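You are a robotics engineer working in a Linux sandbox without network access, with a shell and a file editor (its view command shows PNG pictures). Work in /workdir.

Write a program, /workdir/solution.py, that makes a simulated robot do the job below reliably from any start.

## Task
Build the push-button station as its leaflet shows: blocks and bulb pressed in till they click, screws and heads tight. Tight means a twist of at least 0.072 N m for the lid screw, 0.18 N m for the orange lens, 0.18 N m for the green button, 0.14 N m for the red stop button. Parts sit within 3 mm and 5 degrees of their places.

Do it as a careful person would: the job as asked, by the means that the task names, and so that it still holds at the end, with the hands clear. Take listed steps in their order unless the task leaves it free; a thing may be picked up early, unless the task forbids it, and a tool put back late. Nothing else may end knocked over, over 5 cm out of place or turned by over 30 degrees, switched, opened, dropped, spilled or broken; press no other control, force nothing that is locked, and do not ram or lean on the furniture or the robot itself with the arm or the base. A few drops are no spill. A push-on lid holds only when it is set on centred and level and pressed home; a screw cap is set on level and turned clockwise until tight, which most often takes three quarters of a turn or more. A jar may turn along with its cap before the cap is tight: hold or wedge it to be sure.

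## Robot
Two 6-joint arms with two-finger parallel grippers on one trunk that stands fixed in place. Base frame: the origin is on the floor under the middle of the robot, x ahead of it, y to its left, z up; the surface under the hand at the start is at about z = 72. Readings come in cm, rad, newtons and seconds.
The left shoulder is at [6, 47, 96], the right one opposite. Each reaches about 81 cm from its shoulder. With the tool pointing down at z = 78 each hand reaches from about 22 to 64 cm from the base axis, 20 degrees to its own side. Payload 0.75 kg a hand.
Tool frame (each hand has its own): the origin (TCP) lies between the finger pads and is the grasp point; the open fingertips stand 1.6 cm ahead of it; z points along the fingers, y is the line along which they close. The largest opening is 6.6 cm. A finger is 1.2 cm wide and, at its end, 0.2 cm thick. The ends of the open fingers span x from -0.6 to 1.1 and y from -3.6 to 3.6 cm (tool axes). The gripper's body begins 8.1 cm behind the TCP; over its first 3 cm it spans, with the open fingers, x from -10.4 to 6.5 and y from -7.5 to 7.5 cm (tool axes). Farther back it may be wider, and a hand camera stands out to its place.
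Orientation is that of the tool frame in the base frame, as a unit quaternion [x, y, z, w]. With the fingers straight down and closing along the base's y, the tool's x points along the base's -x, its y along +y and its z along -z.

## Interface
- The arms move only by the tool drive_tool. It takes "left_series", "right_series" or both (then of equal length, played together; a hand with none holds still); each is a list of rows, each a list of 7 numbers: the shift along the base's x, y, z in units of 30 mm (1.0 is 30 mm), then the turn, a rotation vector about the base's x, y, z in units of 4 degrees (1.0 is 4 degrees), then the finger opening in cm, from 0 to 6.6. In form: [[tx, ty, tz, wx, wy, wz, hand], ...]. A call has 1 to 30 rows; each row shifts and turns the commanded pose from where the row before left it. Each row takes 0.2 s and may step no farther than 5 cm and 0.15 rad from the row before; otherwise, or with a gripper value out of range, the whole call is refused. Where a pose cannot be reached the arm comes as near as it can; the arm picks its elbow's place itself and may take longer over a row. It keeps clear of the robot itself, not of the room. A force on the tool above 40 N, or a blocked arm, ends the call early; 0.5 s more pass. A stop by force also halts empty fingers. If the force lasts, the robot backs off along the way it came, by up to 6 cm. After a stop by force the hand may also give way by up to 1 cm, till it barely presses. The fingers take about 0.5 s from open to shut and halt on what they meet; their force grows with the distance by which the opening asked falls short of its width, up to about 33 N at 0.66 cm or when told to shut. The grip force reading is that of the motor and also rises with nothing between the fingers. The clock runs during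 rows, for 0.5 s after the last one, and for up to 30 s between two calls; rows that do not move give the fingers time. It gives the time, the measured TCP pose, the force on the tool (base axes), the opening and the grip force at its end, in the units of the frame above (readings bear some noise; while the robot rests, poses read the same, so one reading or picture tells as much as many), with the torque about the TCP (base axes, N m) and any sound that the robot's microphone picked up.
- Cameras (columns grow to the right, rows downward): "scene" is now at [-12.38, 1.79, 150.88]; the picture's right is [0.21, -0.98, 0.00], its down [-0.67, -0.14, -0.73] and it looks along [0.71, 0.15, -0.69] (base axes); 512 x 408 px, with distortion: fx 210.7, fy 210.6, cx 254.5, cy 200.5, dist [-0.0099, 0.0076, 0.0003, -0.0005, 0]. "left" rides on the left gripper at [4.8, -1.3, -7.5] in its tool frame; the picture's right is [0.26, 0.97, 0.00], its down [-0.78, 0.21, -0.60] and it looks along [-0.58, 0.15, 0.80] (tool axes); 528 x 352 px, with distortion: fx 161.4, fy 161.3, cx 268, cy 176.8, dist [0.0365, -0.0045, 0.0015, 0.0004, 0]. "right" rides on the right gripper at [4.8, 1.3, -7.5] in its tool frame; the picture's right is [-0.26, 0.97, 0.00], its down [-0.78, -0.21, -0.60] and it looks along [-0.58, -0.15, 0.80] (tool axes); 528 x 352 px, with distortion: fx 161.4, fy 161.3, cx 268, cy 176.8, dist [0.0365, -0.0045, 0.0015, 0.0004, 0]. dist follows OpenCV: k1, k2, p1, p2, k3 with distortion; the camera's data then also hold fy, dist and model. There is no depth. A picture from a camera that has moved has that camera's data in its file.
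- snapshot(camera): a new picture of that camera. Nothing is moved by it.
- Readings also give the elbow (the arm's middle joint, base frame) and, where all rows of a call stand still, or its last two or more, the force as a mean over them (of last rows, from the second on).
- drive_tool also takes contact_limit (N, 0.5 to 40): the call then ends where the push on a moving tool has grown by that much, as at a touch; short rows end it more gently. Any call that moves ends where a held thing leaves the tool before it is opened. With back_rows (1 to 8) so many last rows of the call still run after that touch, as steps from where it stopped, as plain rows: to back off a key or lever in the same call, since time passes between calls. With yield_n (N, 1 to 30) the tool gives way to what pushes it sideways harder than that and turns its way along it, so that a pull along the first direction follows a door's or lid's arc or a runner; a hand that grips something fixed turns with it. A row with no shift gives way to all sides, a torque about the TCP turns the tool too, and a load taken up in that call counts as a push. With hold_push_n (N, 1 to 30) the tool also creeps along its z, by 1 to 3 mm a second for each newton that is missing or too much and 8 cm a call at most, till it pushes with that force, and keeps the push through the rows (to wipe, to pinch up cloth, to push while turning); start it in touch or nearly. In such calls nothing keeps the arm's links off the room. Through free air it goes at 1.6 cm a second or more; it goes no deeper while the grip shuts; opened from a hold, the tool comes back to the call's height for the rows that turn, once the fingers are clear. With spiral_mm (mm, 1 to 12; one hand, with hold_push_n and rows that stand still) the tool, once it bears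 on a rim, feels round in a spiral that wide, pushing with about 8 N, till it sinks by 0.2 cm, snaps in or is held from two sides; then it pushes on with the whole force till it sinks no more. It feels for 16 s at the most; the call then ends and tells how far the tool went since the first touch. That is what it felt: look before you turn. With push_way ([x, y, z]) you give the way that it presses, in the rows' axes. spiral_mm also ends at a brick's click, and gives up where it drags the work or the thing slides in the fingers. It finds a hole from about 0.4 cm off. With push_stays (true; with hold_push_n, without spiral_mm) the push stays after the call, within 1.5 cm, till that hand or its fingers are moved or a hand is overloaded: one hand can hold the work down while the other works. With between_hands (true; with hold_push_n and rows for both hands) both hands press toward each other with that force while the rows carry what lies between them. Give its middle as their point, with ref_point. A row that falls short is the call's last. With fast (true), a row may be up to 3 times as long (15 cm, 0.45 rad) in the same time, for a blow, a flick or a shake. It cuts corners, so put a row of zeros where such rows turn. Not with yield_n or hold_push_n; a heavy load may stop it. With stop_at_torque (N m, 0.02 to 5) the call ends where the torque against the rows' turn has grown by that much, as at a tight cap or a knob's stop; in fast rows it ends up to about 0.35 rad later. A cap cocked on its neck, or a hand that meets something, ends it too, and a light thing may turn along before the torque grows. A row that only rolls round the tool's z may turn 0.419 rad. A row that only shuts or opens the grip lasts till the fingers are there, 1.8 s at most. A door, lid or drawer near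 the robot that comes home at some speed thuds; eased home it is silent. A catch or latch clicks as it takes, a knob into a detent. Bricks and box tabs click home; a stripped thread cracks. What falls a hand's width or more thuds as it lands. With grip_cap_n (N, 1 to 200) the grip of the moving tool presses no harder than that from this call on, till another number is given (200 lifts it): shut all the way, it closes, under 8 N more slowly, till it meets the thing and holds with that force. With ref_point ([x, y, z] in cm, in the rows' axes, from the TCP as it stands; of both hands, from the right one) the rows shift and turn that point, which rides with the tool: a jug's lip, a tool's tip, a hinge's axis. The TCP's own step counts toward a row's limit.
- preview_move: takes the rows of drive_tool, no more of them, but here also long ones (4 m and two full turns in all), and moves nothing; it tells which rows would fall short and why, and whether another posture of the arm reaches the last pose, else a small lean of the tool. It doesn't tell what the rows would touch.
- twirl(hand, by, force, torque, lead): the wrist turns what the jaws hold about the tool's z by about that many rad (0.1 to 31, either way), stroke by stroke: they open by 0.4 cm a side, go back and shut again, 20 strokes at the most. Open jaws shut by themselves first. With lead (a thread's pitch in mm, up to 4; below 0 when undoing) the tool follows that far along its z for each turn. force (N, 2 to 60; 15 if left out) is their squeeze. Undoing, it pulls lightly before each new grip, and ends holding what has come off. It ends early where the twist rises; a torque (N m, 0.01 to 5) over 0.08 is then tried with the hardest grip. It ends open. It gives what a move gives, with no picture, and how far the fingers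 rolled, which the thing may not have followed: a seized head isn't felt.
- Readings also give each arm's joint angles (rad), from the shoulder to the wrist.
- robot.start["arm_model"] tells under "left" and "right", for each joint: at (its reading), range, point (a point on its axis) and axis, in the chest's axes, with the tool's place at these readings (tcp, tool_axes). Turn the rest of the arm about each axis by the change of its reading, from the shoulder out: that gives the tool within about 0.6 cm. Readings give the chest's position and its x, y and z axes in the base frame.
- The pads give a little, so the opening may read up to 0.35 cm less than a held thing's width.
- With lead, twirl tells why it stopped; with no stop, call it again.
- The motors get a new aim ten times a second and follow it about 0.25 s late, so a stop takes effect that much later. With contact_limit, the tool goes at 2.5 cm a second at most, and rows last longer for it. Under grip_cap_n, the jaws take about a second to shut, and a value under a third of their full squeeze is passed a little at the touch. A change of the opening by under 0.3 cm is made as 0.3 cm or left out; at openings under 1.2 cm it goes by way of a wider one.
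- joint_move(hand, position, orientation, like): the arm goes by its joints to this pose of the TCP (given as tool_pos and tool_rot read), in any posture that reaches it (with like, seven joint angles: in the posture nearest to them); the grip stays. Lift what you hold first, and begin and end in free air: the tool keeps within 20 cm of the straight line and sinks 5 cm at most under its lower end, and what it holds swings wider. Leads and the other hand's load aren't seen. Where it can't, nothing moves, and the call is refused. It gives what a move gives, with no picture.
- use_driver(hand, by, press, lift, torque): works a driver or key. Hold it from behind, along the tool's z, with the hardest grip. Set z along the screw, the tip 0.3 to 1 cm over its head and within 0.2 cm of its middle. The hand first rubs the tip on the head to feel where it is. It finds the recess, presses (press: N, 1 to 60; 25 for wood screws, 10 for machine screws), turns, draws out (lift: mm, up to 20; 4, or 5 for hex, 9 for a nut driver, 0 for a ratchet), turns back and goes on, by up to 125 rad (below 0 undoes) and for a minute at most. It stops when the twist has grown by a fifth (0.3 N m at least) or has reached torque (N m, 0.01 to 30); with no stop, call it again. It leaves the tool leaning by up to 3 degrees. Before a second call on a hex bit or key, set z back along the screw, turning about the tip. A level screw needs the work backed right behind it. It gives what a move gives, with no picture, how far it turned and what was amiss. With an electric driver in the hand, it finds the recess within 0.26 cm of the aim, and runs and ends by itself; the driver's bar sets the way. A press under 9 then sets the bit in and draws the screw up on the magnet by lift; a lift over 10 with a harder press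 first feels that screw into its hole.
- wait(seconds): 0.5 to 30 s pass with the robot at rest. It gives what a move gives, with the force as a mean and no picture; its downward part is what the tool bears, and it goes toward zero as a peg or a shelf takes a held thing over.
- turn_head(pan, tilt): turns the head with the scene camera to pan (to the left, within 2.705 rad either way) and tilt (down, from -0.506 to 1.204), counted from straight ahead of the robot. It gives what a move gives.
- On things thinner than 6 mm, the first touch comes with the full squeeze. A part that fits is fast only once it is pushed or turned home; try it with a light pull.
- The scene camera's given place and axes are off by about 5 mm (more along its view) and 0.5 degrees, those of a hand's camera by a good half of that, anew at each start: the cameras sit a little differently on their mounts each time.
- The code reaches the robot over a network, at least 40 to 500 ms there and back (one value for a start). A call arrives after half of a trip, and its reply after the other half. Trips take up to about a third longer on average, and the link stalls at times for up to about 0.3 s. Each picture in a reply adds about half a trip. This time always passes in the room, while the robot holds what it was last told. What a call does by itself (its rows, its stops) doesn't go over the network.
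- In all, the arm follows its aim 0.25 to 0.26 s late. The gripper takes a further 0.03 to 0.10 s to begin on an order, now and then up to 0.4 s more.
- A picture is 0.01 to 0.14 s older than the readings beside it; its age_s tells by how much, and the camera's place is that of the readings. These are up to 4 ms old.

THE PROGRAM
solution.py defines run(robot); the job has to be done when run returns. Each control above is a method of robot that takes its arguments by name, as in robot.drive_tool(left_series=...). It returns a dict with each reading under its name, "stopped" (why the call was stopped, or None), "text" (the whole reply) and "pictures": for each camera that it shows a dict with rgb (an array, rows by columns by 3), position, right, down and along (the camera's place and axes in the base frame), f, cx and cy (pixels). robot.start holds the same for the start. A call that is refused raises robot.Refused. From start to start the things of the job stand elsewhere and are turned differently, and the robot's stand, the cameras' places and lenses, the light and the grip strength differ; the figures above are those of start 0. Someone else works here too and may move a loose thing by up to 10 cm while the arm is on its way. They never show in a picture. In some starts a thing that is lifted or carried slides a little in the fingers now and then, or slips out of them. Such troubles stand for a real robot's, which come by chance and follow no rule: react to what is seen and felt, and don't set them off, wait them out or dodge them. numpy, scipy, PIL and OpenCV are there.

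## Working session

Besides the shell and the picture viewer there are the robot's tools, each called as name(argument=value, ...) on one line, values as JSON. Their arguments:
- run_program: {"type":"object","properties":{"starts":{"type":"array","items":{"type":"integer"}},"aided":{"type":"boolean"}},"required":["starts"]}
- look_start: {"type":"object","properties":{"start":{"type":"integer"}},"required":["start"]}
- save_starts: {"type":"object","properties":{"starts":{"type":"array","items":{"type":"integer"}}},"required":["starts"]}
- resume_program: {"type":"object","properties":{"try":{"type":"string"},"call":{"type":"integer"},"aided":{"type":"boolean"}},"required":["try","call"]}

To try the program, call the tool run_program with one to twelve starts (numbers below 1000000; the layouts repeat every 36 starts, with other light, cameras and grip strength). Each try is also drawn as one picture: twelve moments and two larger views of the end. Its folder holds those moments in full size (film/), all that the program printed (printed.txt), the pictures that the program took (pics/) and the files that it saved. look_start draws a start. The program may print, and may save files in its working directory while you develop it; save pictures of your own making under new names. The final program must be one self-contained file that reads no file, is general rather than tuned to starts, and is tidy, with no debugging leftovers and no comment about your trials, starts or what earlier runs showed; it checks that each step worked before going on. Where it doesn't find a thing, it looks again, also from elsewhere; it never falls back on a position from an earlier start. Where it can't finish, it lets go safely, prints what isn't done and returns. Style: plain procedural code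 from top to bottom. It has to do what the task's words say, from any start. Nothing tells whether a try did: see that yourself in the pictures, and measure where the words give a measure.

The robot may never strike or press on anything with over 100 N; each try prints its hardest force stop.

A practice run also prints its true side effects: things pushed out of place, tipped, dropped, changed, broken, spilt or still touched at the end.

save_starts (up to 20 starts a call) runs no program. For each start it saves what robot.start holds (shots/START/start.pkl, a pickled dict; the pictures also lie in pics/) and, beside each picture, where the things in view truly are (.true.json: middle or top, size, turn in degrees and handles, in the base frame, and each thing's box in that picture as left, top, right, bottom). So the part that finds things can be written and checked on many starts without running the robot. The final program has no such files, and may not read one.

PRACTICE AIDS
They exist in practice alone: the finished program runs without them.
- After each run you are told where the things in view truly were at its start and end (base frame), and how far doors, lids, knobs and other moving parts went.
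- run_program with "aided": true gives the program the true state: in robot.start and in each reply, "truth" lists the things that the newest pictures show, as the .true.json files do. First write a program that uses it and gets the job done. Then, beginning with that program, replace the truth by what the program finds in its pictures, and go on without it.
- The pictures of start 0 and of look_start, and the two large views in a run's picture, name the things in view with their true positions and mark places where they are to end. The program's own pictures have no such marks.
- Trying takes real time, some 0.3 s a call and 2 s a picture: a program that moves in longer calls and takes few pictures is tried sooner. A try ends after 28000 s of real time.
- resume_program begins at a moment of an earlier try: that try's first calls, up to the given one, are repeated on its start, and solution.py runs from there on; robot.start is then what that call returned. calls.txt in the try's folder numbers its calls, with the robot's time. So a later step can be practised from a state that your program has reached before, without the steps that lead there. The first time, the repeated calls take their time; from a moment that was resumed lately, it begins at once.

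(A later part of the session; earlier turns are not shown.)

```bash
cd /workdir && cat src/00_head.py src/10_geometry.py src/20_shapes.py src/25_kit.py src/27_parts.py
```

```text
"""Builds the push-button station: blocks, bulb, lid, screws, legend plates and heads, in the leaflet's order."""

from itertools import product
from math import acos, atan2, cos, degrees, hypot, pi, radians, sin

import cv2
import numpy as np
from scipy.spatial import ConvexHull
from scipy.spatial.transform import Rotation
# ---------------------------------------------------------------- poses and arm geometry

X, Y, Z = np.eye(3)
DOWN = np.diag([-1.0, 1.0, -1.0])
SIDE = {"left": 1.0, "right": -1.0}
UPPER_ARM, FOREARM, HAND = np.array([5.955, 0.0, 30.0]), 30.0, 19.975
JOINT_LOW = np.array([-3.054, -1.815, 0.035, -3.054, -1.832, -3.054])
JOINT_HIGH = np.array([3.054, 1.2217, 3.106, 3.054, 2.199, 3.054])


def unit(v):
    return np.asarray(v, float) / (np.linalg.norm(v, axis=-1, keepdims=True) + 1e-12)


def rot_x(a):
    return np.array([[1, 0, 0], [0, cos(a), -sin(a)], [0, sin(a), cos(a)]])


def rot_y(a):
    return np.array([[cos(a), 0, sin(a)], [0, 1, 0], [-sin(a), 0, cos(a)]])


def rot_z(a):
    return np.array([[cos(a), -sin(a), 0], [sin(a), cos(a), 0], [0, 0, 1]])


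def rot(vector):
    return cv2.Rodrigues(np.asarray(vector, float))[0]


def rot_vector(R):
    return Rotation.from_matrix(R).as_rotvec()


def pose(R=np.eye(3), p=(0, 0, 0)):
    T = np.eye(4)
    T[:3, :3], T[:3, 3] = R, p
    return T


def shift(p):
    return pose(p=p)


def standing(x, y, z, yaw=0.0):
    return pose(rot_z(yaw), (x, y, z))


def yaw_of(T):
    return atan2(T[1, 0], T[0, 0])


def inverse(T):
    return pose(T[:3, :3].T, -T[:3, :3].T @ T[:3, 3])


def apply(T, points):
    """Points moved by a pose, or by each of a stack of poses."""
    return np.asarray(points, float) @ np.swapaxes(T[..., :3, :3], -1, -2) + (T[:3, 3] if T.ndim == 2 else T[:, None, :3, 3])


def nudge(T, step):
    """T shifted by step[:3] and turned about its own origin by step[3:]."""
    return pose(rot(step[3:]) @ T[:3, :3], T[:3, 3] + step[:3])


def difference(A, B):
    """The step that nudges B onto A."""
    return np.r_[A[:3, 3] - B[:3, 3], rot_vector(A[:3, :3] @ B[:3, :3].T)]


def shoulder(hand):
    return np.array([6.0, 47.0 * SIDE[hand], 96.0])


def arm_chain(hand, q):
    """The tool pose, and the axis and a point of each joint."""
    way = -SIDE[hand]
    waist = rot_z(way * q[0])
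    elbow = shoulder(hand) + waist @ rot_y(q[1]) @ UPPER_ARM
    forearm = waist @ rot_y(q[1] + q[2]) @ rot_z(way * q[3])
    wrist = elbow + FOREARM * forearm[:, 2]
    tool = forearm @ rot_y(q[4]) @ rot_z(way * q[5])
    axes = [way * Z, waist[:, 1], waist[:, 1], way * forearm[:, 2], forearm[:, 1], way * tool[:, 2]]
    points = [shoulder(hand), shoulder(hand), elbow, wrist, wrist, wrist]
    return pose(tool, wrist + HAND * tool[:, 2]), np.array(axes), np.array(points)


def forward(hand, q):
    return arm_chain(hand, q)[0]


def jacobian(hand, q):
    T, axes, points = arm_chain(hand, q)
    return np.vstack([np.cross(axes, T[:3, 3] - points).T, axes.T])


def joints_for(hand, T):
    """Joint angles (elbow up, wrist bent down) for one or many tool poses; beyond reach the arm is straight."""
    way, upper, bend = -SIDE[hand], hypot(UPPER_ARM[0], UPPER_ARM[2]), atan2(UPPER_ARM[0], UPPER_ARM[2])
    x, y, z = np.moveaxis(T[..., :3, 3] - HAND * T[..., :3, 2] - shoulder(hand), -1, 0)
    fold = np.arccos(np.clip((x * x + y * y + z * z - upper ** 2 - FOREARM ** 2) / (2 * upper * FOREARM), -1, 1))
    heading = np.arctan2(y, x)
    lean = np.arctan2(np.hypot(x, y), z) - np.arctan2(FOREARM * np.sin(fold), upper + FOREARM * np.cos(fold))
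    cos_h, sin_h, cos_p, sin_p = (f(a)[..., None] for a in (heading, lean + fold) for f in (np.cos, np.sin))
    outward = cos_h * T[..., 0, :3] + sin_h * T[..., 1, :3]
    under = cos_p * outward - sin_p * T[..., 2, :3]
    aside = cos_h * T[..., 1, :3] - sin_h * T[..., 0, :3]
    along = sin_p * outward + cos_p * T[..., 2, :3]
    return np.stack([way * heading, lean - bend, fold + bend, way * np.arctan2(aside[..., 2], under[..., 2]),
                     np.arccos(along[..., 2].clip(-1, 1)), way * np.arctan2(along[..., 1], -along[..., 0])], axis=-1)
# ---------------------------------------------------------------- shapes
# A shape has "edges" (rows of point, direction, the two face normals, sharpness and length)
# and "solids" (convex bodies, as their corners and their face planes).

def edge_rows(a, b, normal_1, normal_2, sharp, spacing):
    a, b = np.asarray(a, float), np.asarray(b, float)
    length = np.linalg.norm(b - a)
    count = max(1, round(length / spacing))
    points = a + np.outer((np.arange(count) + 0.5) / count, b - a)
    return np.c_[points, np.tile(np.r_[unit(b - a), normal_1, normal_2, sharp, length / count], (count, 1))]


def join(*shapes):
    return {"edges": np.vstack([s["edges"] for s in shapes]), "solids": [b for s in shapes for b in s["solids"]]}


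def moved(shape, T):
    edges, R = shape["edges"].copy(), T[:3, :3]
    edges[:, :12] = (edges[:, :12].reshape(-1, 3) @ R.T).reshape(-1, 12)
    edges[:, :3] += T[:3, 3]
    back = inverse(T)
    return {"edges": edges, "solids": [(apply(T, corners), planes @ back) for corners, planes in shape["solids"]]}


def hull(corners):
    """A convex body without edges: it only hides things and stands in the way."""
    found = ConvexHull(corners)
    planes = np.unique(found.equations.round(5), axis=0)
    return {"edges": np.zeros((0, 14)), "solids": [(found.points[found.vertices], planes)]}


def filler(xs, ys, zs):
    return hull([(x, y, z) for x in xs for y in ys for z in zs])


def rectangle(xs, ys):
    return [(xs[0], ys[0]), (xs[1], ys[0]), (xs[1], ys[1]), (xs[0], ys[1])]


def circle(x, y, radius, count=24):
    return [(x + radius * cos(2 * pi * k / count), y + radius * sin(2 * pi * k / count)) for k in range(count)]


def marking(outline, z, spacing=0.3, closed=True):
    """A line that is seen from above."""
    pairs = zip(outline, outline[1:] + outline[:1] * closed)
    return {"edges": np.vstack([edge_rows((*a, z), (*b, z), Z, Z, 1, spacing) for a, b in pairs]), "solids": []}


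def prism(outline, zs, spacing=0.25):
    """The edges of an upright body with an anticlockwise outline."""
    points = np.c_[outline, np.zeros(len(outline))]
    following = np.roll(points, -1, axis=0)
    normals = unit(np.cross(following - points, Z))
    rows = []
    for k, (a, b) in enumerate(zip(points, following)):
        rows += [edge_rows(a + zs[0] * Z, b + zs[0] * Z, normals[k], -Z, 1, spacing),
                 edge_rows(a + zs[1] * Z, b + zs[1] * Z, normals[k], Z, 1, spacing),
                 edge_rows(a + zs[0] * Z, a + zs[1] * Z, normals[k], normals[k - 1], 1, spacing)]
    return {"edges": np.vstack(rows), "solids": []}


def box(xs, ys, zs, spacing=0.25):
    return join(prism(rectangle(xs, ys), zs, spacing), filler(xs, ys, zs))


def lathe(profile, sharp=(), count=32, spacing=0.15):
    """A convex turned body from (radius, z) pairs, bottom to top; sharp lists the rims that show as lines."""
    profile = np.array(profile, float)
    steps = np.diff(profile, axis=0)
    slopes = np.vstack([[0, -1], unit(np.c_[steps[:, 1], -steps[:, 0]]), [0, 1]])
    half = pi / count
    ahead, behind = rot_z(half), rot_z(-half)
    points = np.c_[profile[:, 0] * (1 + half ** 2 / 3), 0 * profile[:, 0], profile[:, 1]]
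    normals = np.c_[slopes[:, 0], 0 * slopes[:, 0], slopes[:, 1]]
    rows = [edge_rows(behind @ p, ahead @ p, normals[k], normals[k + 1], k in sharp, 9) for k, p in enumerate(points)]
    rows += [edge_rows(ahead @ a, ahead @ b, n, ahead @ ahead @ n, 0, spacing)
             for a, b, n in zip(points, points[1:], normals[1:])]
    wedge = {"edges": np.vstack(rows), "solids": []}
    body = hull([(*xy, z) for radius, z in profile for xy in circle(0, 0, radius, 12)])
    return join(body, *[moved(wedge, pose(rot_z(2 * half * k))) for k in range(count)])
# ---------------------------------------------------------------- the kit and the gripper (cm)
# Each part has its origin in the middle of its foot, z up and x away from the robot, as it sits in the station.

TABLE, BOARD_TOP = 72.0, 72.9
PITCH, SCREW_SPAN, SEAT_FLOOR, CASE_TOP, LID_TOP, COLLAR_TOP, TOWER_TOP = 4.6, 7.8, 1.1, 3.46, 2.88, 3.86, 3.28
RING, SHANK = 0.18, 3.62


def block_shape(*extras):
    outline = [(-1.89, 0), (1.89, 0), (1.89, 2.14), (0.89, 2.14), (0.89, TOWER_TOP), (-0.89, TOWER_TOP),
               (-0.89, 2.14), (-1.89, 2.14)]
    return join(moved(prism(outline, (-0.89, 0.89)), pose(rot_x(pi / 2))),
                filler((-1.89, 1.89), (-0.89, 0.89), (0, 2.14)), filler((-0.89, 0.89), (-0.89, 0.89), (2, TOWER_TOP)),
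                *extras)


def case_shape():
    shapes = [box((-5.44, 5.44), (-11.44, 11.44), (0, 0.63), 0.5), filler((-1, 1), (8.8, 10.6), (0.8, 3)),
              filler((-2.3, 2.3), (-6.7, 6.7), (0, 1.45)), prism(rectangle((-2.9, 2.9), (-8.8, 8.8)), (0.63, CASE_TOP), 0.5)]
    for side in (1, -1):
        shapes += [filler((2.3 * side, 2.9 * side), (-6.7, 6.7), (0, 3.85)),
                   filler((-2.9, 2.9), (6.7 * side, 8.8 * side), (0, CASE_TOP)),
                   filler((-2, 2), (6.4 * side, 6.7 * side), (3.2, 3.85)),
                   marking(circle(0, SCREW_SPAN * side, 0.28, 10), CASE_TOP)]
    for y in (-PITCH, 0, PITCH):
        shapes += [marking(rectangle((-a, a), (y - b, y + b)), 1.53, 0.4) for a, b in ((1.92, 0.95), (2.17, 1.19))]
    return join(*shapes)


def lid_shape():
    collar = join(lathe([(1.09, LID_TOP), (1.09, COLLAR_TOP)], (0,), 24, 0.3), marking(circle(0, 0, 0.76), COLLAR_TOP))
    return join(box((-2.9, 2.9), (-8.8, 8.8), (0, LID_TOP), 0.5),
                *[moved(collar, shift(y * Y)) for y in (-PITCH, 0, PITCH)],
                *[marking(circle(0, y, 0.29, 10), LID_TOP) for y in (-SCREW_SPAN, SCREW_SPAN)])


def plate_shape():
    rim, bore = circle(0, 0, 1.56, 40), circle(0, 0, 1.13, 40)
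    ring = [hull([(*line[k - j], z) for line in (rim, bore) for j in (0, 2, 4) for z in (0, RING)]) for k in range(0, 40, 4)]
    return join(box((-2.89, -1.76), (-1.53, 1.53), (0, 0.84), 0.2), filler((-1.76, -1.2), (-1.53, 1.53), (0, 0.14)), *ring,
                marking(rim[-15:] + rim[:16], RING, closed=False), marking(bore, RING),
                *[marking([(-1.2, 1.05 * side), (-1.2, 1.53 * side), (-1.76, 1.53 * side)], 0.14, 0.2, False)
                  for side in (1, -1)])


def fingers(gap):
    return join(*[moved(FINGER, np.diag([1.0, side, 1, 1]) @ shift(gap / 2 * Y)) for side in (1, -1)])


BOARD = join(marking(rectangle((-16.4, 16.4), (-36.88, 36.88)), 0, 1.0), filler((-16.5, 16.5), (-37, 37), (-0.9, -0.01)),
             box((-0.48, 2.5), (-23, -15), (0, 2.38), 0.5))
CASE, LID, PLATE = case_shape(), lid_shape(), plate_shape()
RIBS = join(*[marking([(-2.7, y + aside), (-1.4, y + aside)], LID_TOP + 0.05, closed=False)
              for y in (-PITCH, 0, PITCH) for aside in (-1.72, 1.72)])
SWITCH_BLOCK = block_shape(box((-0.29, 0.29), (-0.29, 0.29), (TOWER_TOP, 3.78)))
LAMP_BLOCK = block_shape(marking(circle(0, 0, 0.49, 16), TOWER_TOP))
BULB = join(lathe([(0.6, 1.05), (0.59, 2.13), (0.36, 2.56)], (0, 2), 24), lathe([(0.44, 0), (0.44, 1.05)], (), 24))
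SCREW = join(lathe([(0.42, SHANK), (0.42, 3.9), (0.35, 3.98)], (), 24), lathe([(0.23, 0), (0.23, SHANK)], (), 16))
LENS = join(lathe([(1.46, 1.18), (1.43, 2.04), (0.9, 2.55), (0.3, 2.7)], (0,)), lathe([(1.48, 0), (1.48, 1.18)]))
GREEN_BUTTON = join(lathe([(1.5, 1.12), (1.5, 1.45)], (0,)), lathe([(1.1, 1.45), (1.1, 1.84)], (1,)),
                    lathe([(1.5, 0), (1.5, 1.12)]))
STOP_BUTTON = join(lathe([(1.48, 1.53), (1.88, 1.74), (1.88, 2.46), (1.3, 2.8), (0.3, 2.88)], (0,)),
                   lathe([(1.48, 0), (1.48, 1.53)]))

SCREW_HOLES = np.array([(1, -16.8, 3), (1, -21.2, 3)])
BULB_HOLDER = filler((-7.5, -4.5), (15.7, 18.7), (0, 0.8))
SCREWDRIVER = join(filler((7.2, 10.8), (-35, -22.5), (0, 3.2)), filler((8.4, 9.6), (-22.5, -14), (0, 1.9)))
LABEL = filler((-16.3, -14.8), (-5.8, 5.8), (-0.2, 0.1))
LEAFLET = moved(marking(rectangle((0, 30), (-21, 21)), 0, 1.0), pose(rot_y(radians(-60)), 0.5 * Z))
EASEL = join(*[filler((x - 0.5, 19), (-21.5, 21.5), (0, min(1.75 * x + 5, 27))) for x in np.arange(0, 15, 2.5)])
DECK = filler((-20, 19), (-62, 62), (TABLE, 83.4))
FIXTURES = join(BOARD, BULB_HOLDER, SCREWDRIVER, LABEL)

PAD_X, FINGER_TIP = 0.32, 1.6
FINGER_LINES = [((0.81, 0, 1.6), (-0.17, 0, 1.6)), ((-0.17, -0.01, 1.6), (-2.52, 0.646, -4.986)),
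                ((0.825, 0.227, 1.587), (1.828, 2.365, -3.386)), ((0.214, 0.206, -0.224), (0.984, 0.622, -4.282)),
                ((-1.643, 0.729, -5.591), (1.649, 0.757, -5.576))]
FINGER = join({"edges": np.vstack([edge_rows(a, b, X, -X, 1, 0.12) for a, b in FINGER_LINES]), "solids": []},
              hull([(0.9, -0.06, 1.66), (-0.27, -0.06, 1.66), (0.9, 0.28, 1.66), (-0.27, 0.28, 1.66), (2.15, 0.5, -4),
                    (1.95, 2.55, -3.7), (-2.75, 0.62, -5.4), (-2.5, 2.7, -5.4), (-1.9, 2.5, -3.6), (2, 0.65, -5.6)]),
              hull([(x, y, z) for x, z in ((1.9, -3.7), (2.8, -4.6), (2.85, -5.4), (2.2, -7.5), (-2.2, -7.5), (-2.6, -5.4))
                    for y in (0.55, 2.8)]))
RAIL = filler((-2, 1.5), (-8, 8), (-9, -6.7))
MOUNT = {"left": pose(rot_z(radians(75.16)) @ rot_x(radians(-36.62)), (4.93, -1.35, -7.43)),
         "right": pose(rot_z(radians(104.84)) @ rot_x(radians(-36.64)), (4.86, 1.16, -7.48))}
# ---------------------------------------------------------------- the parts

def kind(shape, tinted, rests, turns, entry, proud, grips, steady=2):
    """A kind of part.

    tinted: how many of its solids carry its colour. rests: the sides that it can rest on, each as its own upward
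    direction; it may be put down on the first steady ones. turns: in how many turns it looks the same.
    entry: how high over its place it meets the rim. proud: how high it may stand before it is pressed or screwed home.
    grips: for each the middle, the closing axis, the width and a cost.
    """
    corners = np.vstack([corners for corners, _ in shape["solids"]])
    middle = (corners.min(0) + corners.max(0)) / 2
    return {"shape": shape, "paint": [(solid[0], k < tinted) for k, solid in enumerate(shape["solids"])],
            "rests": unit(rests), "steady": steady, "turns": turns, "entry": entry, "proud": proud, "grips": grips,
            "corners": corners, "middle": middle, "radius": np.linalg.norm(corners - middle, axis=1).max(),
            "lying height": 0.55 * np.ptp(corners, axis=0).min()}


def block_kind(shape, height):
    grips = [((0, 0, 2.8), X, 1.78, 0), ((0, 0, 2.3), Y, 1.78, 0), ((0, 0, 1.2), Y, 1.78, 0.2), ((0, 0, 1.2), X, 3.78, 0.2),
             ((1.55, 0, 1.07), Z, 2.14, 0.8), ((0, 0, height / 2), Z, height, 0.5)]
    return kind(shape, 2, [Z, Y, X], 2, 0.43, 0.24, grips)


def head_kind(shape, tinted, height, width, lean):
    head = kind(shape, tinted, [Z, X + lean * Z, -Z], ROUND, 0.8, 0.45, [((0, 0, height), Y, width, 0)])
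    head["paint"].append((np.c_[circle(0, 0, 1.05, 12), np.zeros(12)], True))
    return head


ROUND = 24
LAMP, SWITCH = block_kind(LAMP_BLOCK, TOWER_TOP), block_kind(SWITCH_BLOCK, 3.78)
PILOT_BULB = kind(BULB, 1, [X, Z], ROUND, 0.85, 0.66, [((0, 0, 1.75), Y, 1.18, 0)], 1)
COVER = kind(LID, 1, [Z], 1, 0.39, 0.05, [((0, 0, 3.6), axis, 2.18, 0) for axis in (X, Y)])
LID_SCREW = kind(SCREW, 2, [X + 0.055 * Z], ROUND, SHANK, 0.8, [((0, 0, 3.8), Y, 0.86, 0)])
LEGEND = kind(PLATE, 12, [Z, X, -Z - 0.2 * X], 1, 0.98, 0.1,
              [((-2.33, 0, 0.7), Y, 3.06, 0), ((-2.33, 0, 0.2), Y, 3.06, 0.2)]
              + [((-2.33, y, 0.8), X, 1.13, 0.5 + abs(y)) for y in (-1, 0, 1)])
GREY_LEGEND = {**LEGEND, "paint": LEGEND["paint"] + [(np.c_[rectangle((-2.7, -1.95), (-1.4, 1.4)), [0.85] * 4], False)]}
FACE = CASE_TOP + LID_TOP

PARTS = {
    "white lamp block": {**LAMP, "colour": "white", "place": (0, PITCH, SEAT_FLOOR)},
    "green switch block": {**SWITCH, "colour": "green", "place": (0, 0, SEAT_FLOOR)},
    "red switch block": {**SWITCH, "colour": "red", "place": (0, -PITCH, SEAT_FLOOR)},
    "bulb": {**PILOT_BULB, "colour": "cream", "place": (0, PITCH, SEAT_FLOOR + TOWER_TOP - 0.85)},
    "lid": {**COVER, "colour": "yellow", "place": (0, 0, CASE_TOP)},
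    "right screw": {**LID_SCREW, "colour": "steel", "place": (0, -SCREW_SPAN, FACE - SHANK)},
    "left screw": {**LID_SCREW, "colour": "steel", "place": (0, SCREW_SPAN, FACE - SHANK)},
    "black plate": {**GREY_LEGEND, "colour": "black", "place": (0, 0, FACE)},
    "white plate": {**GREY_LEGEND, "colour": "white", "place": (0, PITCH, FACE)},
    "red plate": {**LEGEND, "colour": "red", "place": (0, -PITCH, FACE)},
    "green button": {**head_kind(GREEN_BUTTON, 2, 0.9, 3.0, 0), "colour": "green", "place": (0, 0, FACE + RING)},
    "orange lens": {**head_kind(LENS, 1, 1.2, 2.96, 0), "colour": "orange", "place": (0, PITCH, FACE + RING)},
    "red stop button": {**head_kind(STOP_BUTTON, 1, 2.1, 3.76, 0.23), "colour": "red", "place": (0, -PITCH, FACE + RING)},
}
SNAPS = ["white lamp block", "green switch block", "red switch block", "bulb"]

# For threaded parts: the twist that is asked for, the height of the fingertips over the foot, and the width there.
THREADS = {"left screw": (0.072, 3.72, 0.86), "right screw": (0.072, 3.72, 0.86), "green button": (0.18, 0.95, 3.0),
           "orange lens": (0.18, 1.0, 2.96), "red stop button": (0.14, 1.85, 3.76)}

STATION = {"shape": join(CASE, *[moved(part["shape"], shift(part["place"])) for part in PARTS.values()]),
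           "grips": [((0, y, 2.6), X, 5.8, 0) for y in (-7, 7)]}
```

```bash
cd /workdir && cat src/40_arm.py src/45_room.py src/70_planning.py
```

```text
# ---------------------------------------------------------------- the arms: readings, errors and fine motion
# An arm's "errors" are the shift (3) and tilt (2) of its base, its joint offsets (6) and its camera's offset (6).

ERROR_SPREAD = np.r_[0.5, 0.5, 0.4, np.radians([0.5, 0.5, 0.8, 0.7, 0.7, 3, 3, 3]), 0.3, 0.3, 0.5, np.radians([0.3] * 3)]
FRICTION = np.array([5.2, 12, 7, 2, 3, 5]) / 1000
SAG = np.array([0, 0.40, 0.52, 0.8, 1.0, 0]) / 1000
STIFFNESS = np.array([43, 250, 227, 78, 60, 10.4])


class Setback(Exception):
    """A step did not work and has to be begun again."""


def new_arm(hand):
    return {"hand": hand, "errors": np.zeros(17), "play": np.zeros(6), "opening": 6.6, "aim": None, "synced": False,
            "holds": None, "in hand": None, "as gripped": None}


def base_of(hand, errors):
    return shift(shoulder(hand) + errors[:3]) @ pose(rot([*errors[3:5], 0])) @ shift(-shoulder(hand))


def tool_at(hand, errors, q):
    return base_of(hand, errors) @ forward(hand, q + errors[5:11])


def camera_at(hand, errors, q):
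    return tool_at(hand, errors, q) @ nudge(MOUNT[hand], errors[11:17])


def tool_pose(arm, q=None):
    """Where the tool truly is at the joint readings q, or now."""
    return tool_at(arm["hand"], arm["errors"], arm["q"] if q is None else q)


def readings_for(arm, T):
    """The joint readings at which the tool truly is at T."""
    return joints_for(arm["hand"], inverse(base_of(arm["hand"], arm["errors"])) @ T) - arm["errors"][5:11]


def blend(hand, angles, T):
    """Joint angles from two noisy readings of them: the angles themselves and a tool pose."""
    trust = 1 / np.r_[[0.012] * 3, [0.0008] * 3]
    rows = np.vstack([jacobian(hand, angles) * trust[:, None], np.eye(6) / 0.0005])
    return angles + np.linalg.lstsq(rows, np.r_[difference(T, forward(hand, angles)) * trust, np.zeros(6)], rcond=None)[0]


def take_readings(cell, reply):
    for hand, arm in cell["arms"].items():
        T = pose(Rotation.from_quat(reply[hand + "_tool_rot"]).as_matrix(), reply[hand + "_tool_pos"])
        arm["q"] = blend(hand, np.array(reply[hand + "_joint angles"])[[0, 1, 3, 4, 5, 6]], T)
        arm["gap"] = reply[hand + "_finger_gap"]
        arm["force"] = np.array(reply.get(hand + "_mean force", reply[hand + "_wrist_force"]), float)
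        arm["moment"] = np.array(reply[hand + "_moment"], float)
    cell["clicks"] += sum("snap" in line or "click" in line for line in reply["text"].split("\n") if line.startswith("heard"))


def rows_between(hand, start, end):
    """Rows that follow the straight line between two sets of joint angles."""
    roll_only = np.abs(end - start)[:5].max() < 1e-9
    count = 1
    while True:
        poses = [forward(hand, start + (end - start) * k / count) for k in range(count + 1)]
        steps = np.array([difference(b, a) for a, b in zip(poses, poses[1:])])
        excess = max(np.linalg.norm(steps[:, :3], axis=1).max() / 4.0,
                     np.linalg.norm(steps[:, 3:], axis=1).max() / (0.4 if roll_only else 0.145))
        if excess <= 1:
            return np.c_[steps[:, :3] / 3, np.degrees(steps[:, 3:]) / 4].tolist()
        count = max(count + 1, int(count * excess))


def drive(cell, arm, aims, opening=None, **limits):
    """Sends the motors through the joint aims. Returns why the arm stopped early, or None."""
    hand, rows = arm["hand"], []
    if opening is not None:
        arm["opening"] = float(np.clip(opening, 0, 6.6))
    for aim in aims:
        rows += [row + [arm["opening"]] for row in rows_between(hand, arm["aim"], aim)]
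        arm["aim"] = aim
    for first in range(0, len(rows), 30):
        reply = cell["robot"].drive_tool(**{hand + "_series": rows[first:first + 30]}, **limits)
        take_readings(cell, reply)
        stop = reply["stopped"] or ("out of reach" if "out of reach" in reply["text"] else None)
        if stop:
            arm["aim"], arm["synced"] = arm["q"].copy(), False
            return stop
    return None


def sag(hand, q):
    """What has to be added to joint aims to bear the arm's own weight."""
    T, axes, points = arm_chain(hand, q)
    return SAG * (axes * np.cross(apply(T, (0.6, 0, -10.5)) - points, Z)).sum(1)


def synchronise(cell, arm):
    """In free air: gives the motors an aim that is known exactly, at the place where the arm is."""
    aim = arm["q"] + sag(arm["hand"], arm["q"])
    T = forward(arm["hand"], aim)
    try:
        reply = cell["robot"].joint_move(hand=arm["hand"], position=T[:3, 3].tolist(), like=np.insert(aim, 2, 0).tolist(),
                                         orientation=Rotation.from_matrix(T[:3, :3]).as_quat().tolist())
    except cell["robot"].Refused:
        arm["aim"] = arm["q"].copy() if arm["aim"] is None else arm["aim"]
        return
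    take_readings(cell, reply)
    arm["aim"], arm["synced"] = aim, not reply["stopped"]


def send(cell, arm, aims, opening=None):
    stop = drive(cell, arm, aims, opening)
    if stop:
        raise Setback(f"the {arm['hand']} arm stopped: {stop}")


def follow(cell, arm, path, opening=None, rest=0):
    """Takes the arm through the joint readings of a path, against its weight and its friction."""
    aims = []
    for before, q in zip([arm["q"], *path], path):
        arm["play"] = np.clip(arm["play"] + (q - before) / FRICTION, -1, 1)
        aims.append(q + sag(arm["hand"], q) + FRICTION * arm["play"])
    send(cell, arm, aims + aims[-1:] * rest, opening)


def glide(cell, arm, T, stride=1.5, opening=None, rest=0):
    """Takes the tool to T along a straight line, to within some millimetres."""
    start = tool_pose(arm)
    step = difference(T, start)
    count = int(np.linalg.norm(step[:3]) / stride + np.linalg.norm(step[3:]) / 0.14) + 1
    follow(cell, arm, [readings_for(arm, nudge(start, step * (k + 1) / count)) for k in range(count)], opening, rest)


def shift_command(cell, arm, ways, opening=None):
    """Shifts the commanded pose by each of the ways, all counted from where it is now."""
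    command = forward(arm["hand"], arm["aim"])
    send(cell, arm, [joints_for(arm["hand"], shift(way) @ command) for way in ways], opening)


def set_fingers(cell, arm, opening, rows=2):
    send(cell, arm, [arm["aim"]] * rows, opening)


def align(cell, arm, T, point, tolerance, up=Z):
    """In free air: comes down onto T again and again, till a point of the tool is over its place.

    Friction and the coarse steps of the motors spoil small corrections. So each try comes the same way,
    from above and from one side, with the same commanded orientation. Returns by how much the point is off.
    """
    hand, q = arm["hand"], readings_for(arm, T)
    aside = unit(np.cross(Z, T[:3, 3] - shoulder(hand)))
    rates = np.linalg.solve(jacobian(hand, q), np.c_[np.r_[-up, 0, 0, 0], np.r_[-aside, 0, 0, 0]])
    side = 1 if rates[0, 0] * rates[0, 1] >= 0 else -1
    play = (rates @ (1.5, 0.7 * side) / FRICTION).clip(-1, 1)
    command = forward(hand, q + sag(hand, q) + FRICTION * play)
    ways = [2.0 * up, 2.2 * up + 0.8 * side * aside, 2.2 * up + 0.8 * side * aside] + [k * up for k in (2.0, 1.2, 0.7, 0.3, 0)]
    for tries in range(10):
        send(cell, arm, [joints_for(hand, shift(way) @ command) for way in ways])
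        arm["play"] = play
        miss = apply(tool_pose(arm), point) - apply(T, point)
        if np.linalg.norm(miss - (miss @ up) * up) < tolerance * (1 + tries / 8) and -0.15 < miss @ up < 0.3:
            break
        command = shift(-miss * max(1 - 0.2 * tries, 0.5)) @ command
    return miss


def lower(cell, arm, point, goal, up=Z, give=0.45):
    """Comes down till a point of the tool is level with the goal, or till it bears on something.

    Returns how high above the goal it has stayed.
    """
    height, lost = (apply(tool_pose(arm), point) - goal) @ up, 0
    for _ in range(25):
        if height < 0.06 or lost > give:
            break
        step = np.clip(0.7 * height, 0.14, 0.25 if lost > 0.15 else 0.45)
        shift_command(cell, arm, [-step * up])
        before, height = height, (apply(tool_pose(arm), point) - goal) @ up
        lost = max(0, lost + step - 1.3 * (before - height))
    return height


def bearing(arm, force):
    """What has to be added to the joint aims for the tool to exert a force (N)."""
    return jacobian(arm["hand"], arm["q"])[:3].T @ force / 100 / STIFFNESS


def photograph(cell, arm):
    hand = arm["hand"]
    view = view_of(cell["robot"].snapshot(camera=hand)["pictures"][hand])
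    view.update(hand=hand, gap=arm["gap"], q=blend(hand, arm["q"], view["camera"] @ inverse(MOUNT[hand])))
    return place_view(view, arm["errors"])


def place_view(view, errors):
    """Puts a hand's picture, and the fingers in it, where they truly were."""
    view["tool"] = tool_at(view["hand"], errors, view["q"])
    view["camera"] = camera_at(view["hand"], errors, view["q"])
    view["solids"] = moved(join(fingers(view["gap"]), RAIL), view["tool"])["solids"]
    return view
# ---------------------------------------------------------------- what stands in the way
# A relief is a map of the highest thing over each spot of the bench.

MAP_CORNER, MAP_STEP, MAP_SIZE = np.array([10.0, -70.0]), 0.2, (450, 700)
BODY_POINTS = np.array([(x, y, -8.1) for x in np.linspace(-10.4, 6.5, 7) for y in np.linspace(-7.5, 7.5, 6)]
                       + [(x, y, -20) for x in (-5, 5) for y in (-4, 4)])


def finger_points(gap):
    return np.array([(x, side * (gap / 2 + y), 1.6 - back)
                     for back in (0, 0.3, 0.6, 1, 1.5, 2.1, 2.8, 3.6, 4.6, 6.2) for side in (1, -1)
                     for x in np.linspace(-0.17 - 0.36 * back, 0.81 + 0.28 * back, 3)
                     for y in (0.1 * back, min(0.22 + 0.43 * back, 2.8))])


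def solids_of(cell, name):
    shape, T = {"board": FIXTURES, "case": CASE, "leaflet": EASEL}.get(name) or PARTS[name]["shape"], cell["poses"][name]
    back = inverse(T)
    return [(apply(T, corners), planes @ back) for corners, planes in shape["solids"]]


def solids_about(cell, without=()):
    """The solids of the robot's deck and of everything that is known to stand on the bench."""
    return [solid for name in cell["poses"] if name not in without for solid in solids_of(cell, name)] + DECK["solids"]


def station_shape(cell):
    return join(CASE, *[moved(PARTS[name]["shape"], T) for name, T in cell["fitted"].items()])


def move_station(cell, T):
    """Notes a new pose of the case, and with it of all that is fitted to it."""
    case = standing(*T[:2, 3], BOARD_TOP, yaw_of(T))
    cell["poses"].update({name: case @ place for name, place in cell["fitted"].items()}, case=case)


def widened(heights, radius):
    return cv2.dilate(heights, cv2.getStructuringElement(cv2.MORPH_ELLIPSE, (2 * round(radius / MAP_STEP) + 1,) * 2))


def relief(cell, without=()):
    """The relief as it is ("fine") and with a margin ("wide")."""
    fine = np.full(MAP_SIZE, TABLE, np.float32)
    for corners, _ in sorted(solids_about(cell, without), key=lambda solid: solid[0][:, 2].max()):
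        outline = cv2.convexHull(((corners[:, 1::-1] - MAP_CORNER[::-1]) / MAP_STEP * 16).astype(np.int32))
        cv2.fillConvexPoly(fine, outline, corners[:, 2].max(), shift=4)
    return {"fine": fine, "wide": widened(fine, 1.6)}


def height_at(heights, points):
    cells = np.rint((points[..., :2] - MAP_CORNER) / MAP_STEP).astype(int)
    return heights[cells[..., 0].clip(0, MAP_SIZE[0] - 1), cells[..., 1].clip(0, MAP_SIZE[1] - 1)]


def clearance(heights, T, points):
    """How high above a relief the lowest of some points is, for one pose of them or for many."""
    placed = apply(T, points)
    return (placed[..., 2] - height_at(heights, placed)).min(-1)


def travel(cell, arm, T, opening=None):
    """Takes the tool to T by its joints, lifting it and what it holds over all that lies on the way."""
    if not arm["synced"]:
        synchronise(cell, arm)
    start, end = arm["q"], readings_for(arm, T)
    path = np.linspace(start, end, int((np.abs(end - start) / (0.06, 0.06, 0.1, 0.14, 0.12, 0.14)).max()) + 2)
    cloud = [finger_points(arm["gap"]), BODY_POINTS] + ([] if opening is None else [finger_points(opening)])
    if arm["holds"]:
        cloud.append(apply(arm["in hand"], PARTS[arm["holds"]]["shape"]["edges"][::4, :3]))
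    room, tools = relief(cell)["wide"], np.array([tool_pose(arm, q) for q in path])
    lifts = np.pad((1.5 - clearance(room, tools, np.vstack(cloud))).clip(0, 15), 1)
    lifts = np.max([lifts[:-2], lifts[1:-1], lifts[2:]], axis=0)
    lifts = np.minimum(np.maximum.accumulate(lifts), np.maximum.accumulate(lifts[::-1])[::-1])
    path[:, 1] -= lifts / np.linalg.norm((tools[:, :3, 3] - shoulder(arm["hand"]))[:, :2], axis=1)
    follow(cell, arm, [*path, end], opening)
# ---------------------------------------------------------------- planning grips and regrips

def grips_of(part):
    """Every way to hold a part: the tool's poses in the part's frame, the widths gripped and the costs."""
    grips = []
    for middle, axis, width, cost in part["grips"]:
        points = finger_points(width + 0.15)
        for turn, flip, bite in product(np.radians(range(0, 360, 10)), (1, -1), (0.5, 0.28)):
            along = rot(turn * axis) @ (X if axis[2] else -Z)
            R = np.c_[np.cross(flip * axis, along), flip * axis, along]
            G = pose(R, middle - R @ (PAD_X, 0, FINGER_TIP - bite))
            placed = apply(G, points)
            if not any(((placed @ planes[:, :3].T + planes[:, 3]).max(1) < 0).any() for _, planes in part["shape"]["solids"]):
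                grips.append((G, width, cost + 1.5 * (0.5 - bite)))
    return [np.array(column) for column in zip(*grips)]


def alike(part, T):
    """The poses in which a part looks as it does at T, as far as they matter for gripping it."""
    turns = part["turns"]
    if turns == ROUND and abs(T[2, 2]) < 0.75:
        T, turns = T @ pose(rot_z(atan2(T[2, 1], T[2, 0]))), 2
    return [T @ pose(rot_z(2 * pi * k / turns)) for k in range(turns)]


def posture_cost(q):
    """High where the arm is near its limits or nearly straight in the elbow or the wrist."""
    within = ((q > JOINT_LOW + 0.1) & (q < JOINT_HIGH - (0.1, 0.02, 0.1, 0.1, 0.1, 0.1))).all(-1)
    within &= (q[..., 2] > 0.5) & (np.abs(q[..., 3]) < 2) & (q[..., 4] > 0.22)
    return np.where(within, 6 * (1.05 - q[..., 2]).clip(0) ** 2 + 3 * (0.75 - q[..., 4]).clip(0) ** 2
                    + 0.01 * q[..., 5] ** 2, np.inf)


def holding_costs(arm, room, poses, grips):
    """For each pose of a part and each grip, how awkward it is to take the part or to let it go."""
    tools, widths, _ = grips
    heights = np.einsum("pi,gij->pgj", poses[:, 2, :3], tools[:, :3, :3])
    costs = np.full(heights.shape[:2], np.inf)
    for width in np.unique(widths):
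        p, g = np.nonzero((heights[..., 2] < -0.45) & (np.abs(heights[..., 1]) < 0.6) & (widths == width))
        T = poses[p] @ tools[g]
        cost = posture_cost(readings_for(arm, T)) + 0.4 * np.arccos(-T[:, 2, 2].clip(-1, 1)) ** 2 + 2 * T[:, 2, 1] ** 2
        p, g, T, cost = (column[np.isfinite(cost)] for column in (p, g, T, cost))
        tight = clearance(room["fine"], T, np.vstack([finger_points(width + 0.1), finger_points(width + 0.6)]))
        spread = clearance(room["fine"], T, finger_points(width + 1.5))
        body = clearance(room["wide"], T, BODY_POINTS)
        cost += 4 * (0.15 - tight).clip(0) + 0.3 * (spread < 0) + 0.7 * (1 - body).clip(0) ** 2
        costs[p, g] = np.where((tight > 0) & (body > -1.5), cost, np.inf)
    return costs


def free_spots(cell, room, radius):
    """Bare spots of the board on which a part can be put down: one handy for each arm and two between them."""
    bare = np.uint8(np.abs(room["fine"] - BOARD_TOP) < 0.05)
    space = cv2.distanceTransform(bare, cv2.DIST_L2, 5)[::5, ::5] * MAP_STEP
    points = np.dstack([*(np.indices(space.shape) * 5 * MAP_STEP + MAP_CORNER[:, None, None]), 0 * space + BOARD_TOP])
    left, right = (np.linalg.norm((points - shoulder(hand))[..., :2], axis=-1) for hand in SIDE)
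    cramped = 4 * (radius + 3.5 - space).clip(0) + 1000 * (space < radius + 0.7)
    if cell["lane"]:
        cramped += 1000 * ((points @ cell["lane"]["solids"][0][1][:, :3].T + cell["lane"]["solids"][0][1][:, 3]).max(-1) < radius + 1)
    spots = []
    for cost in (np.abs(left - 44), np.abs(right - 44), 2 * np.maximum(left, right), 2 * np.maximum(left, right)):
        if cramped.min() < 1000:
            spots.append(points.reshape(-1, 3)[(cost + cramped + 0.05 * np.abs(points[..., 1])).argmin()])
            cramped = cramped + 1000 * (np.linalg.norm(points - spots[-1], axis=-1) < 5)
    return spots


def resting_places(cell, room, part):
    """Poses in which a part can be put down on the board, each with its cost."""
    return [(resting(part, R, spot, BOARD_TOP), 1.5 + 0.3 * k) for spot in free_spots(cell, room, part["radius"])
            for k, up in enumerate(part["rests"][:part["steady"]]) for R in turned_up(part, [up])]


def plan(cell, name, goals):
    """The first move of the easiest way to bring a part to one of the goal poses, with regrips where needed."""
    part, room = PARTS[name], relief(cell, [name])
    arms, grips = list(cell["arms"].values()), grips_of(part)
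    for stops in ([], resting_places(cell, room, part)):
        places = [(cell["poses"][name], np.inf)] + [(T, 0) for T in goals] + stops
        owner, poses = map(np.array, zip(*[(k, T) for k, (place, _) in enumerate(places) for T in alike(part, place)]))
        final = (owner > 0) & (owner <= len(goals))
        costs = np.array([holding_costs(arm, room, poses, grips) for arm in arms]) * (1 + final[:, None])
        tolls, remaining = np.array([toll for _, toll in places])[owner], np.where(final, 0, np.inf)
        for _ in range(4):
            leaving = costs + remaining[:, None]
            taking = costs + leaving.min(1, keepdims=True) + grips[2]
            best = np.minimum.reduceat(taking.min((0, 2)), np.searchsorted(owner, range(len(places))))
            remaining = np.where(final, 0, best[owner] + tolls)
        if best[0] < 1.7:
            break
    if not np.isfinite(best[0]):
        raise Setback(f"there is no way to take the {name} to its place")
    first = taking[:, owner == 0]
    hand, start, grip = np.unravel_index(first.argmin(), first.shape)
    end = leaving[hand, :, grip].argmin()
    return {"arm": arms[hand], "from": poses[start], "to": poses[end], "final": final[end], "grip": grips[0][grip],
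            "width": grips[1][grip], "cost": best[0]}


def costs_as_held(cell, arm, poses):
    """How awkward it is to bring the held part to each of some poses, as it now sits in the hand."""
    grips = [np.array([inverse(arm["in hand"])]), np.array([arm["gap"]]), None]
    return holding_costs(arm, relief(cell), np.array(poses), grips)[:, 0]
```

```bash
cd /workdir && cat src/87_station.py src/90_run.py dev/devrun.py dev/t.sh dev/m.py
```

```text
# ---------------------------------------------------------------- moving the station

def lane(start, end, margin):
    """The room that the case sweeps as it slides between two poses."""
    corners = filler((-5.5 - margin, 5.5 + margin), (-11.5 - margin, 11.5 + margin), (-1, 3))["solids"][0][0]
    return hull(np.vstack([apply(start, corners), apply(end, corners)]))


def within(shape, points):
    return any(((points @ planes[:, :3].T + planes[:, 3]).max(1) < 0).any() for _, planes in shape["solids"])


def in_the_way(cell, end):
    swept = lane(cell["poses"]["case"], end, 2)
    return [name for name, T in cell["poses"].items()
            if name in PARTS and name not in cell["fitted"] and within(swept, apply(T, PARTS[name]["corners"]))]


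def berth(cell):
    """A free place on the board where upright hands reach all that has to be screwed on."""
    board, case = cell["poses"]["board"], cell["poses"]["case"]
    axes = np.array([(0, y, 7.5) for y in (-SCREW_SPAN, -PITCH, 0, PITCH, SCREW_SPAN)])
    fixtures = apply(board, np.vstack([corners for corners, _ in FIXTURES["solids"][1:]]))

    def cost(T):
        reach = np.min([upright_cost(arm, apply(T, axes)) for arm in cell["arms"].values()], axis=0).max()
        return (4 * min(reach, 20) + 0.3 * len(in_the_way(cell, T)) + 0.02 * np.linalg.norm(T[:3, 3] - case[:3, 3])
                + 100 * within(lane(case, T, 1.0), fixtures))

    return min((board @ shift((x, y, 0)) for x in range(-8, 5) for y in range(-9, 10)), key=cost)


def slide_case(cell, goal):
    """Takes the case by one end and slides it to a goal."""
    start, grips = cell["poses"]["case"], grips_of(STATION)
    room = relief(cell, ["case", *cell["fitted"]])
    outward = np.where(grips[0][:, 1, 3] * grips[0][:, 1, 2] < -1, grips[2], np.inf)
    costs = np.array([holding_costs(arm, room, np.array([start, goal]), grips).sum(0) + outward for arm in cell["arms"].values()])
    if not np.isfinite(costs.min()):
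        raise Setback("the case is out of reach")
    hand, best = np.unravel_index(costs.argmin(), costs.shape)
    arm, hold = list(cell["arms"].values())[hand], grips[0][best]
    make_way(cell, arm)
    travel(cell, arm, start @ hold @ shift(-7 * Z), 6.6)
    start = sight_station(cell, photograph(cell, arm))
    T = start @ hold
    align(cell, arm, T @ shift(-5 * Z), TIPS, 0.1, -T[:3, 2])
    lower(cell, arm, TIPS, apply(T, TIPS), -T[:3, 2], 0.8)
    grip(cell, arm)
    debug("casegrip", cell, arm["hand"], costs.min(), arm["gap"], T[:3, 2], difference(tool_pose(arm), T))
    if abs(arm["gap"] - 5.8) > 0.35 or tool_pose(arm)[2, 3] > T[2, 3] + 0.7:
        raise Setback("the case was not gripped")
    command = tool_pose(arm)
    hold, slack = inverse(start) @ command, arm["aim"] - arm["q"] + bearing(arm, 5 * Z)
    for gain in (1, 0.7, 0.7, 0.7, 0.7, 0.7):
        step = difference(goal @ hold, tool_pose(arm)) * (1, 1, 0, 0, 0, 1)
        debug("slide", cell, step, arm["force"], tool_pose(arm)[2, 3] - (goal @ hold)[2, 3])
        if np.linalg.norm(step[:2]) < 0.4:
            break
        shares = np.linspace(0, gain, int(np.linalg.norm(step[:2]) / 0.5) + 3)[1:]
        send(cell, arm, [readings_for(arm, nudge(command, share * step)) + slack for share in shares])
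        command = nudge(command, gain * step)
    send(cell, arm, [arm["q"] + slack - bearing(arm, 5 * Z)] * 2)
    T = tool_pose(arm)
    move_station(cell, T @ inverse(hold))
    set_fingers(cell, arm, 6.6, 3)
    shift_command(cell, arm, [-k * T[:3, 2] for k in range(1, 8)])
    view, board = photograph(cell, arm), cell["poses"]["board"]
    cell["poses"]["board"] = fit([view], BOARD, board, lying_near(board, 0.5, 1), (6, 3, 2), solids_about(cell, ["board"]))[0]
    off = difference(sight_station(cell, view), goal)
    debug("slid", cell, off, difference(cell["poses"]["board"], board))
    if hypot(*off[:2]) > 1.5 or abs(off[5]) > radians(10):
        raise Setback("the case did not slide to its place")


def bring_near(cell, name):
    """Slides the case into easy reach, after putting aside the parts that lie on its way."""
    search(cell, survey(cell))
    cell.setdefault("home", cell["poses"][name])
    goal = berth(cell)
    cell["lane"] = lane(cell["poses"][name], goal, 2)
    debug("berth", cell, goal[:3, 3], in_the_way(cell, goal))
    for other in in_the_way(cell, goal):
        goals = [T for T, _ in resting_places(cell, relief(cell, [other]), PARTS[other])]
        put_down(cell, *fetch(cell, other, [T for T in goals if T[2, 2] > 0.9] or goals))
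    slide_case(cell, goal)
    cell["lane"] = None


def put_back(cell, name):
    slide_case(cell, cell["home"])
# ---------------------------------------------------------------- the job

def list_steps():
    """The steps of the job, each as what is done and the thing that it is done to."""
    steps = []
    for name in PARTS:
        steps += [(install, name)] + [(tighten, name)] * (name in THREADS) + [(bring_near, "case")] * (name == "lid")
    return steps + [(put_back, "case")]


def free_hands(cell):
    """Lays aside what the hands hold and lifts them clear."""
    for arm in cell["arms"].values():
        if arm["holds"] and arm["gap"] > 0.2:
            lift(cell, arm, 4)
            look_at_hand(cell, arm)
            lay_aside(cell, arm)
        elif tool_pose(arm)[2, 3] < BOARD_TOP + 15:
            arm["holds"] = None
            set_fingers(cell, arm, max(arm["opening"], arm["gap"] + 1), 3)
            lift(cell, arm, 6)


def attempt(cell, action, *arguments, tries=6):
    """Does something, beginning it anew after a setback. Returns whether it worked."""
    for count in range(tries):
        try:
            if count:
                free_hands(cell)
            if count > 1 or cell["lost"]:
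                search(cell, survey(cell))
                cell["lost"] = False
            action(cell, *arguments)
            return True
        except (Setback, cell["robot"].Refused) as trouble:
            print(f"Setback: {trouble}")
            debug("SETBACK", cell, trouble)
    return False


def stand_clear(cell):
    free_hands(cell)
    for arm in cell["arms"].values():
        park(cell, arm)


def new_cell(robot):
    cell = {"robot": robot, "arms": {hand: new_arm(hand) for hand in SIDE}, "poses": {}, "fitted": {}, "done": [],
            "leads": {}, "clicks": 0, "lane": None, "lost": True}
    take_readings(cell, robot.start)
    return cell


def run(robot):
    cell, steps = new_cell(robot), list_steps()
    while steps and attempt(cell, *steps[0]):
        steps.pop(0)
    if len(steps) > 1 and "home" in cell and attempt(cell, free_hands) and attempt(cell, *steps[-1]):
        steps.pop()
    attempt(cell, stand_clear)
    for action, name in steps:
        print(f"Not done: {action.__name__.replace('_', ' ')} the {name}")
"dev harness: logs calls, keeps views"
import base
from base import *
T0=os.times().elapsed
class Spy:
    def __init__(s,robot,n=0): s._r=robot; s.Refused=robot.Refused; s.start=robot.start; s.truth={}; s.f=open('trace.txt','w'); s.n=n; s.clock=0; s.note(robot.start); s.last=robot.start
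    def note(s,r):
        for t in r.get('truth',[]): s.truth[t['name']+(str(round(t['centre'][1])) if t['name']=='lid screw' else '')]=t
        s.clock=r.get('clock',s.clock)
    def __getattr__(s,name):
        def call(**kw):
            s.n+=1
            try: r=getattr(s._r,name)(**kw)
            except s.Refused as e: s.log('REFUSED',name,e); raise
            s.note(r); s.last=r
            notes=[l for l in r['text'].split('\n') if l and not l.startswith(('clock','left_','right_','chest','head pan','left joints','right joints','taken','truth'))]
            if notes or r.get('stopped'): s.log('NOTE',name,r.get('stopped'),notes)
            return r
        return call
    def log(s,*a): print(f'[{s.n} {s.clock:.0f}s]',*[round(float(x),3) if isinstance(x,(float,np.floating)) else x for x in a],file=s.f,flush=True)
def slim(v): return {k:x for k,x in v.items() if k not in('tone','tints','open')}
def debug(tag,cell,*a,dump=None,spy=None):
    r=cell['robot']
    if spy and 'truth' in r.start:
        r.snapshot(camera=spy['hand']); spot=cell['poses'][a[0]][:3,3]
        a=(*a,[(t['centre'][2],t['yaw']-r.truth['station case']['yaw']) for t in r.last['truth'] if np.linalg.norm((t['centre']-spot)[:2])<2.5 and t['name'][-4:]==a[0][-4:]])
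    if a and isinstance(a[0],dict) and 'rgb' in a[0]:
        os.makedirs('dbg',exist_ok=True); v,sh,T=a[:3]; a=a[3:]
        px=project(v,apply(T,sh['edges'][:,:3]))[0].clip(0,(528,352)); c=(px.min(0)+px.max(0))/2; h=int(np.ptp(px,axis=0).max()/2+14)
        im=draw(v,[(sh,T)],sc=max(1,round(200/h)),crop=(c,h)); im=cv2.resize(im,(360,360),interpolation=cv2.INTER_AREA)
        cv2.putText(im,f'{r.n} {tag}',(4,14),0,0.5,(0,255,255),1); cv2.imwrite(f'dbg/{r.n:04d}_{tag}.png',im)
        pickle.dump((slim(v),T),open(f'dbg/{r.n:04d}_{tag}.pkl','wb'))
    if dump: os.makedirs('dbg',exist_ok=True); pickle.dump(([slim(v) for v in dump],{k:v for k,v in cell.items() if k!='robot'},a,r.truth),open(f'dbg/{r.n:04d}_{tag}_all.pkl','wb'))
    r.log(tag,*a)
base.debug=debug
def checkpoint(cell,tag=''):
    r=cell['robot']; os.makedirs('ck',exist_ok=True); pickle.dump({k:v for k,v in cell.items() if k!='robot'},open(f'ck/{r.n}.pkl','wb')); r.log('CHECKPOINT',tag,'cpu %.0f real %.0f'%(time.process_time(),os.times().elapsed-T0))
base.checkpoint=checkpoint
def begin(robot,ck=None):
    if robot.start['clock']>0:
        start=os.getcwd().split('_')[-1]; best=None
        for f in sorted(glob.glob(f'/workdir/runs/*_{start}/ck/*.pkl')):
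            run=os.path.dirname(os.path.dirname(f)); n=int(os.path.basename(f)[:-4])
            if not os.path.exists(run+'/calls.txt'): continue
            t=[float(l.split()[1]) for l in open(run+'/calls.txt') if l.split()[0]==str(n)]
            if t and (best is None or abs(t[0]-robot.start['clock'])<=best[0]): best=(abs(t[0]-robot.start['clock']),f,n)
        cell=pickle.load(open(best[1],'rb')); cell['robot']=Spy(robot,best[2]); cell['robot'].log('RESUMED',best); return cell
    return new_cell(Spy(robot))
def whole(robot,steps=None):
    cell=begin(robot); steps=steps or list_steps(); cell.setdefault('step',0); base.print=lambda *a:None
    while cell['step']<len(steps):
        a,n=steps[cell['step']]; checkpoint(cell,f'{a.__name__} {n}')
        if not attempt(cell,a,n): print('FAILED',a.__name__,n); debug('FAILED',cell,a.__name__,n); break
        cell['step']+=1
    attempt(cell,stand_clear); checkpoint(cell,'end'); return cell
#!/bin/bash
# t.sh run [pattern] [width]
grep -E "${2:-.}" /workdir/runs/$1/trace.txt | sed -E "s/; the commanded pose is now the measured one//g; s/stopped in row [0-9]+ \((left|right) hand\)://g; s/ +/ /g; s/\[ /[/g; s/ \]/]/g; s/([ [-])0\./\1./g; s/, ' it sank.*//; s/NOTE drive_tool (None )?//" | cut -c1-${3:-170}
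import sys,glob,cv2,numpy as np
from base import grid
run=sys.argv[1]; lo,hi=int(sys.argv[2]),int(sys.argv[3]); tags=sys.argv[4].split(',') if len(sys.argv)>4 and sys.argv[4] else None; sz=int(sys.argv[5]) if len(sys.argv)>5 else 300
fs=[f for f in sorted(glob.glob(f'/workdir/runs/{run}/dbg/*.png')) if lo<=int(f.split('/')[-1][:4])<=hi and (not tags or f.split('_')[-1][:-4] in tags)]
grid([cv2.resize(cv2.imread(f),(sz,sz),interpolation=cv2.INTER_AREA) for f in fs[:30]],min(len(fs),1500//sz))
```

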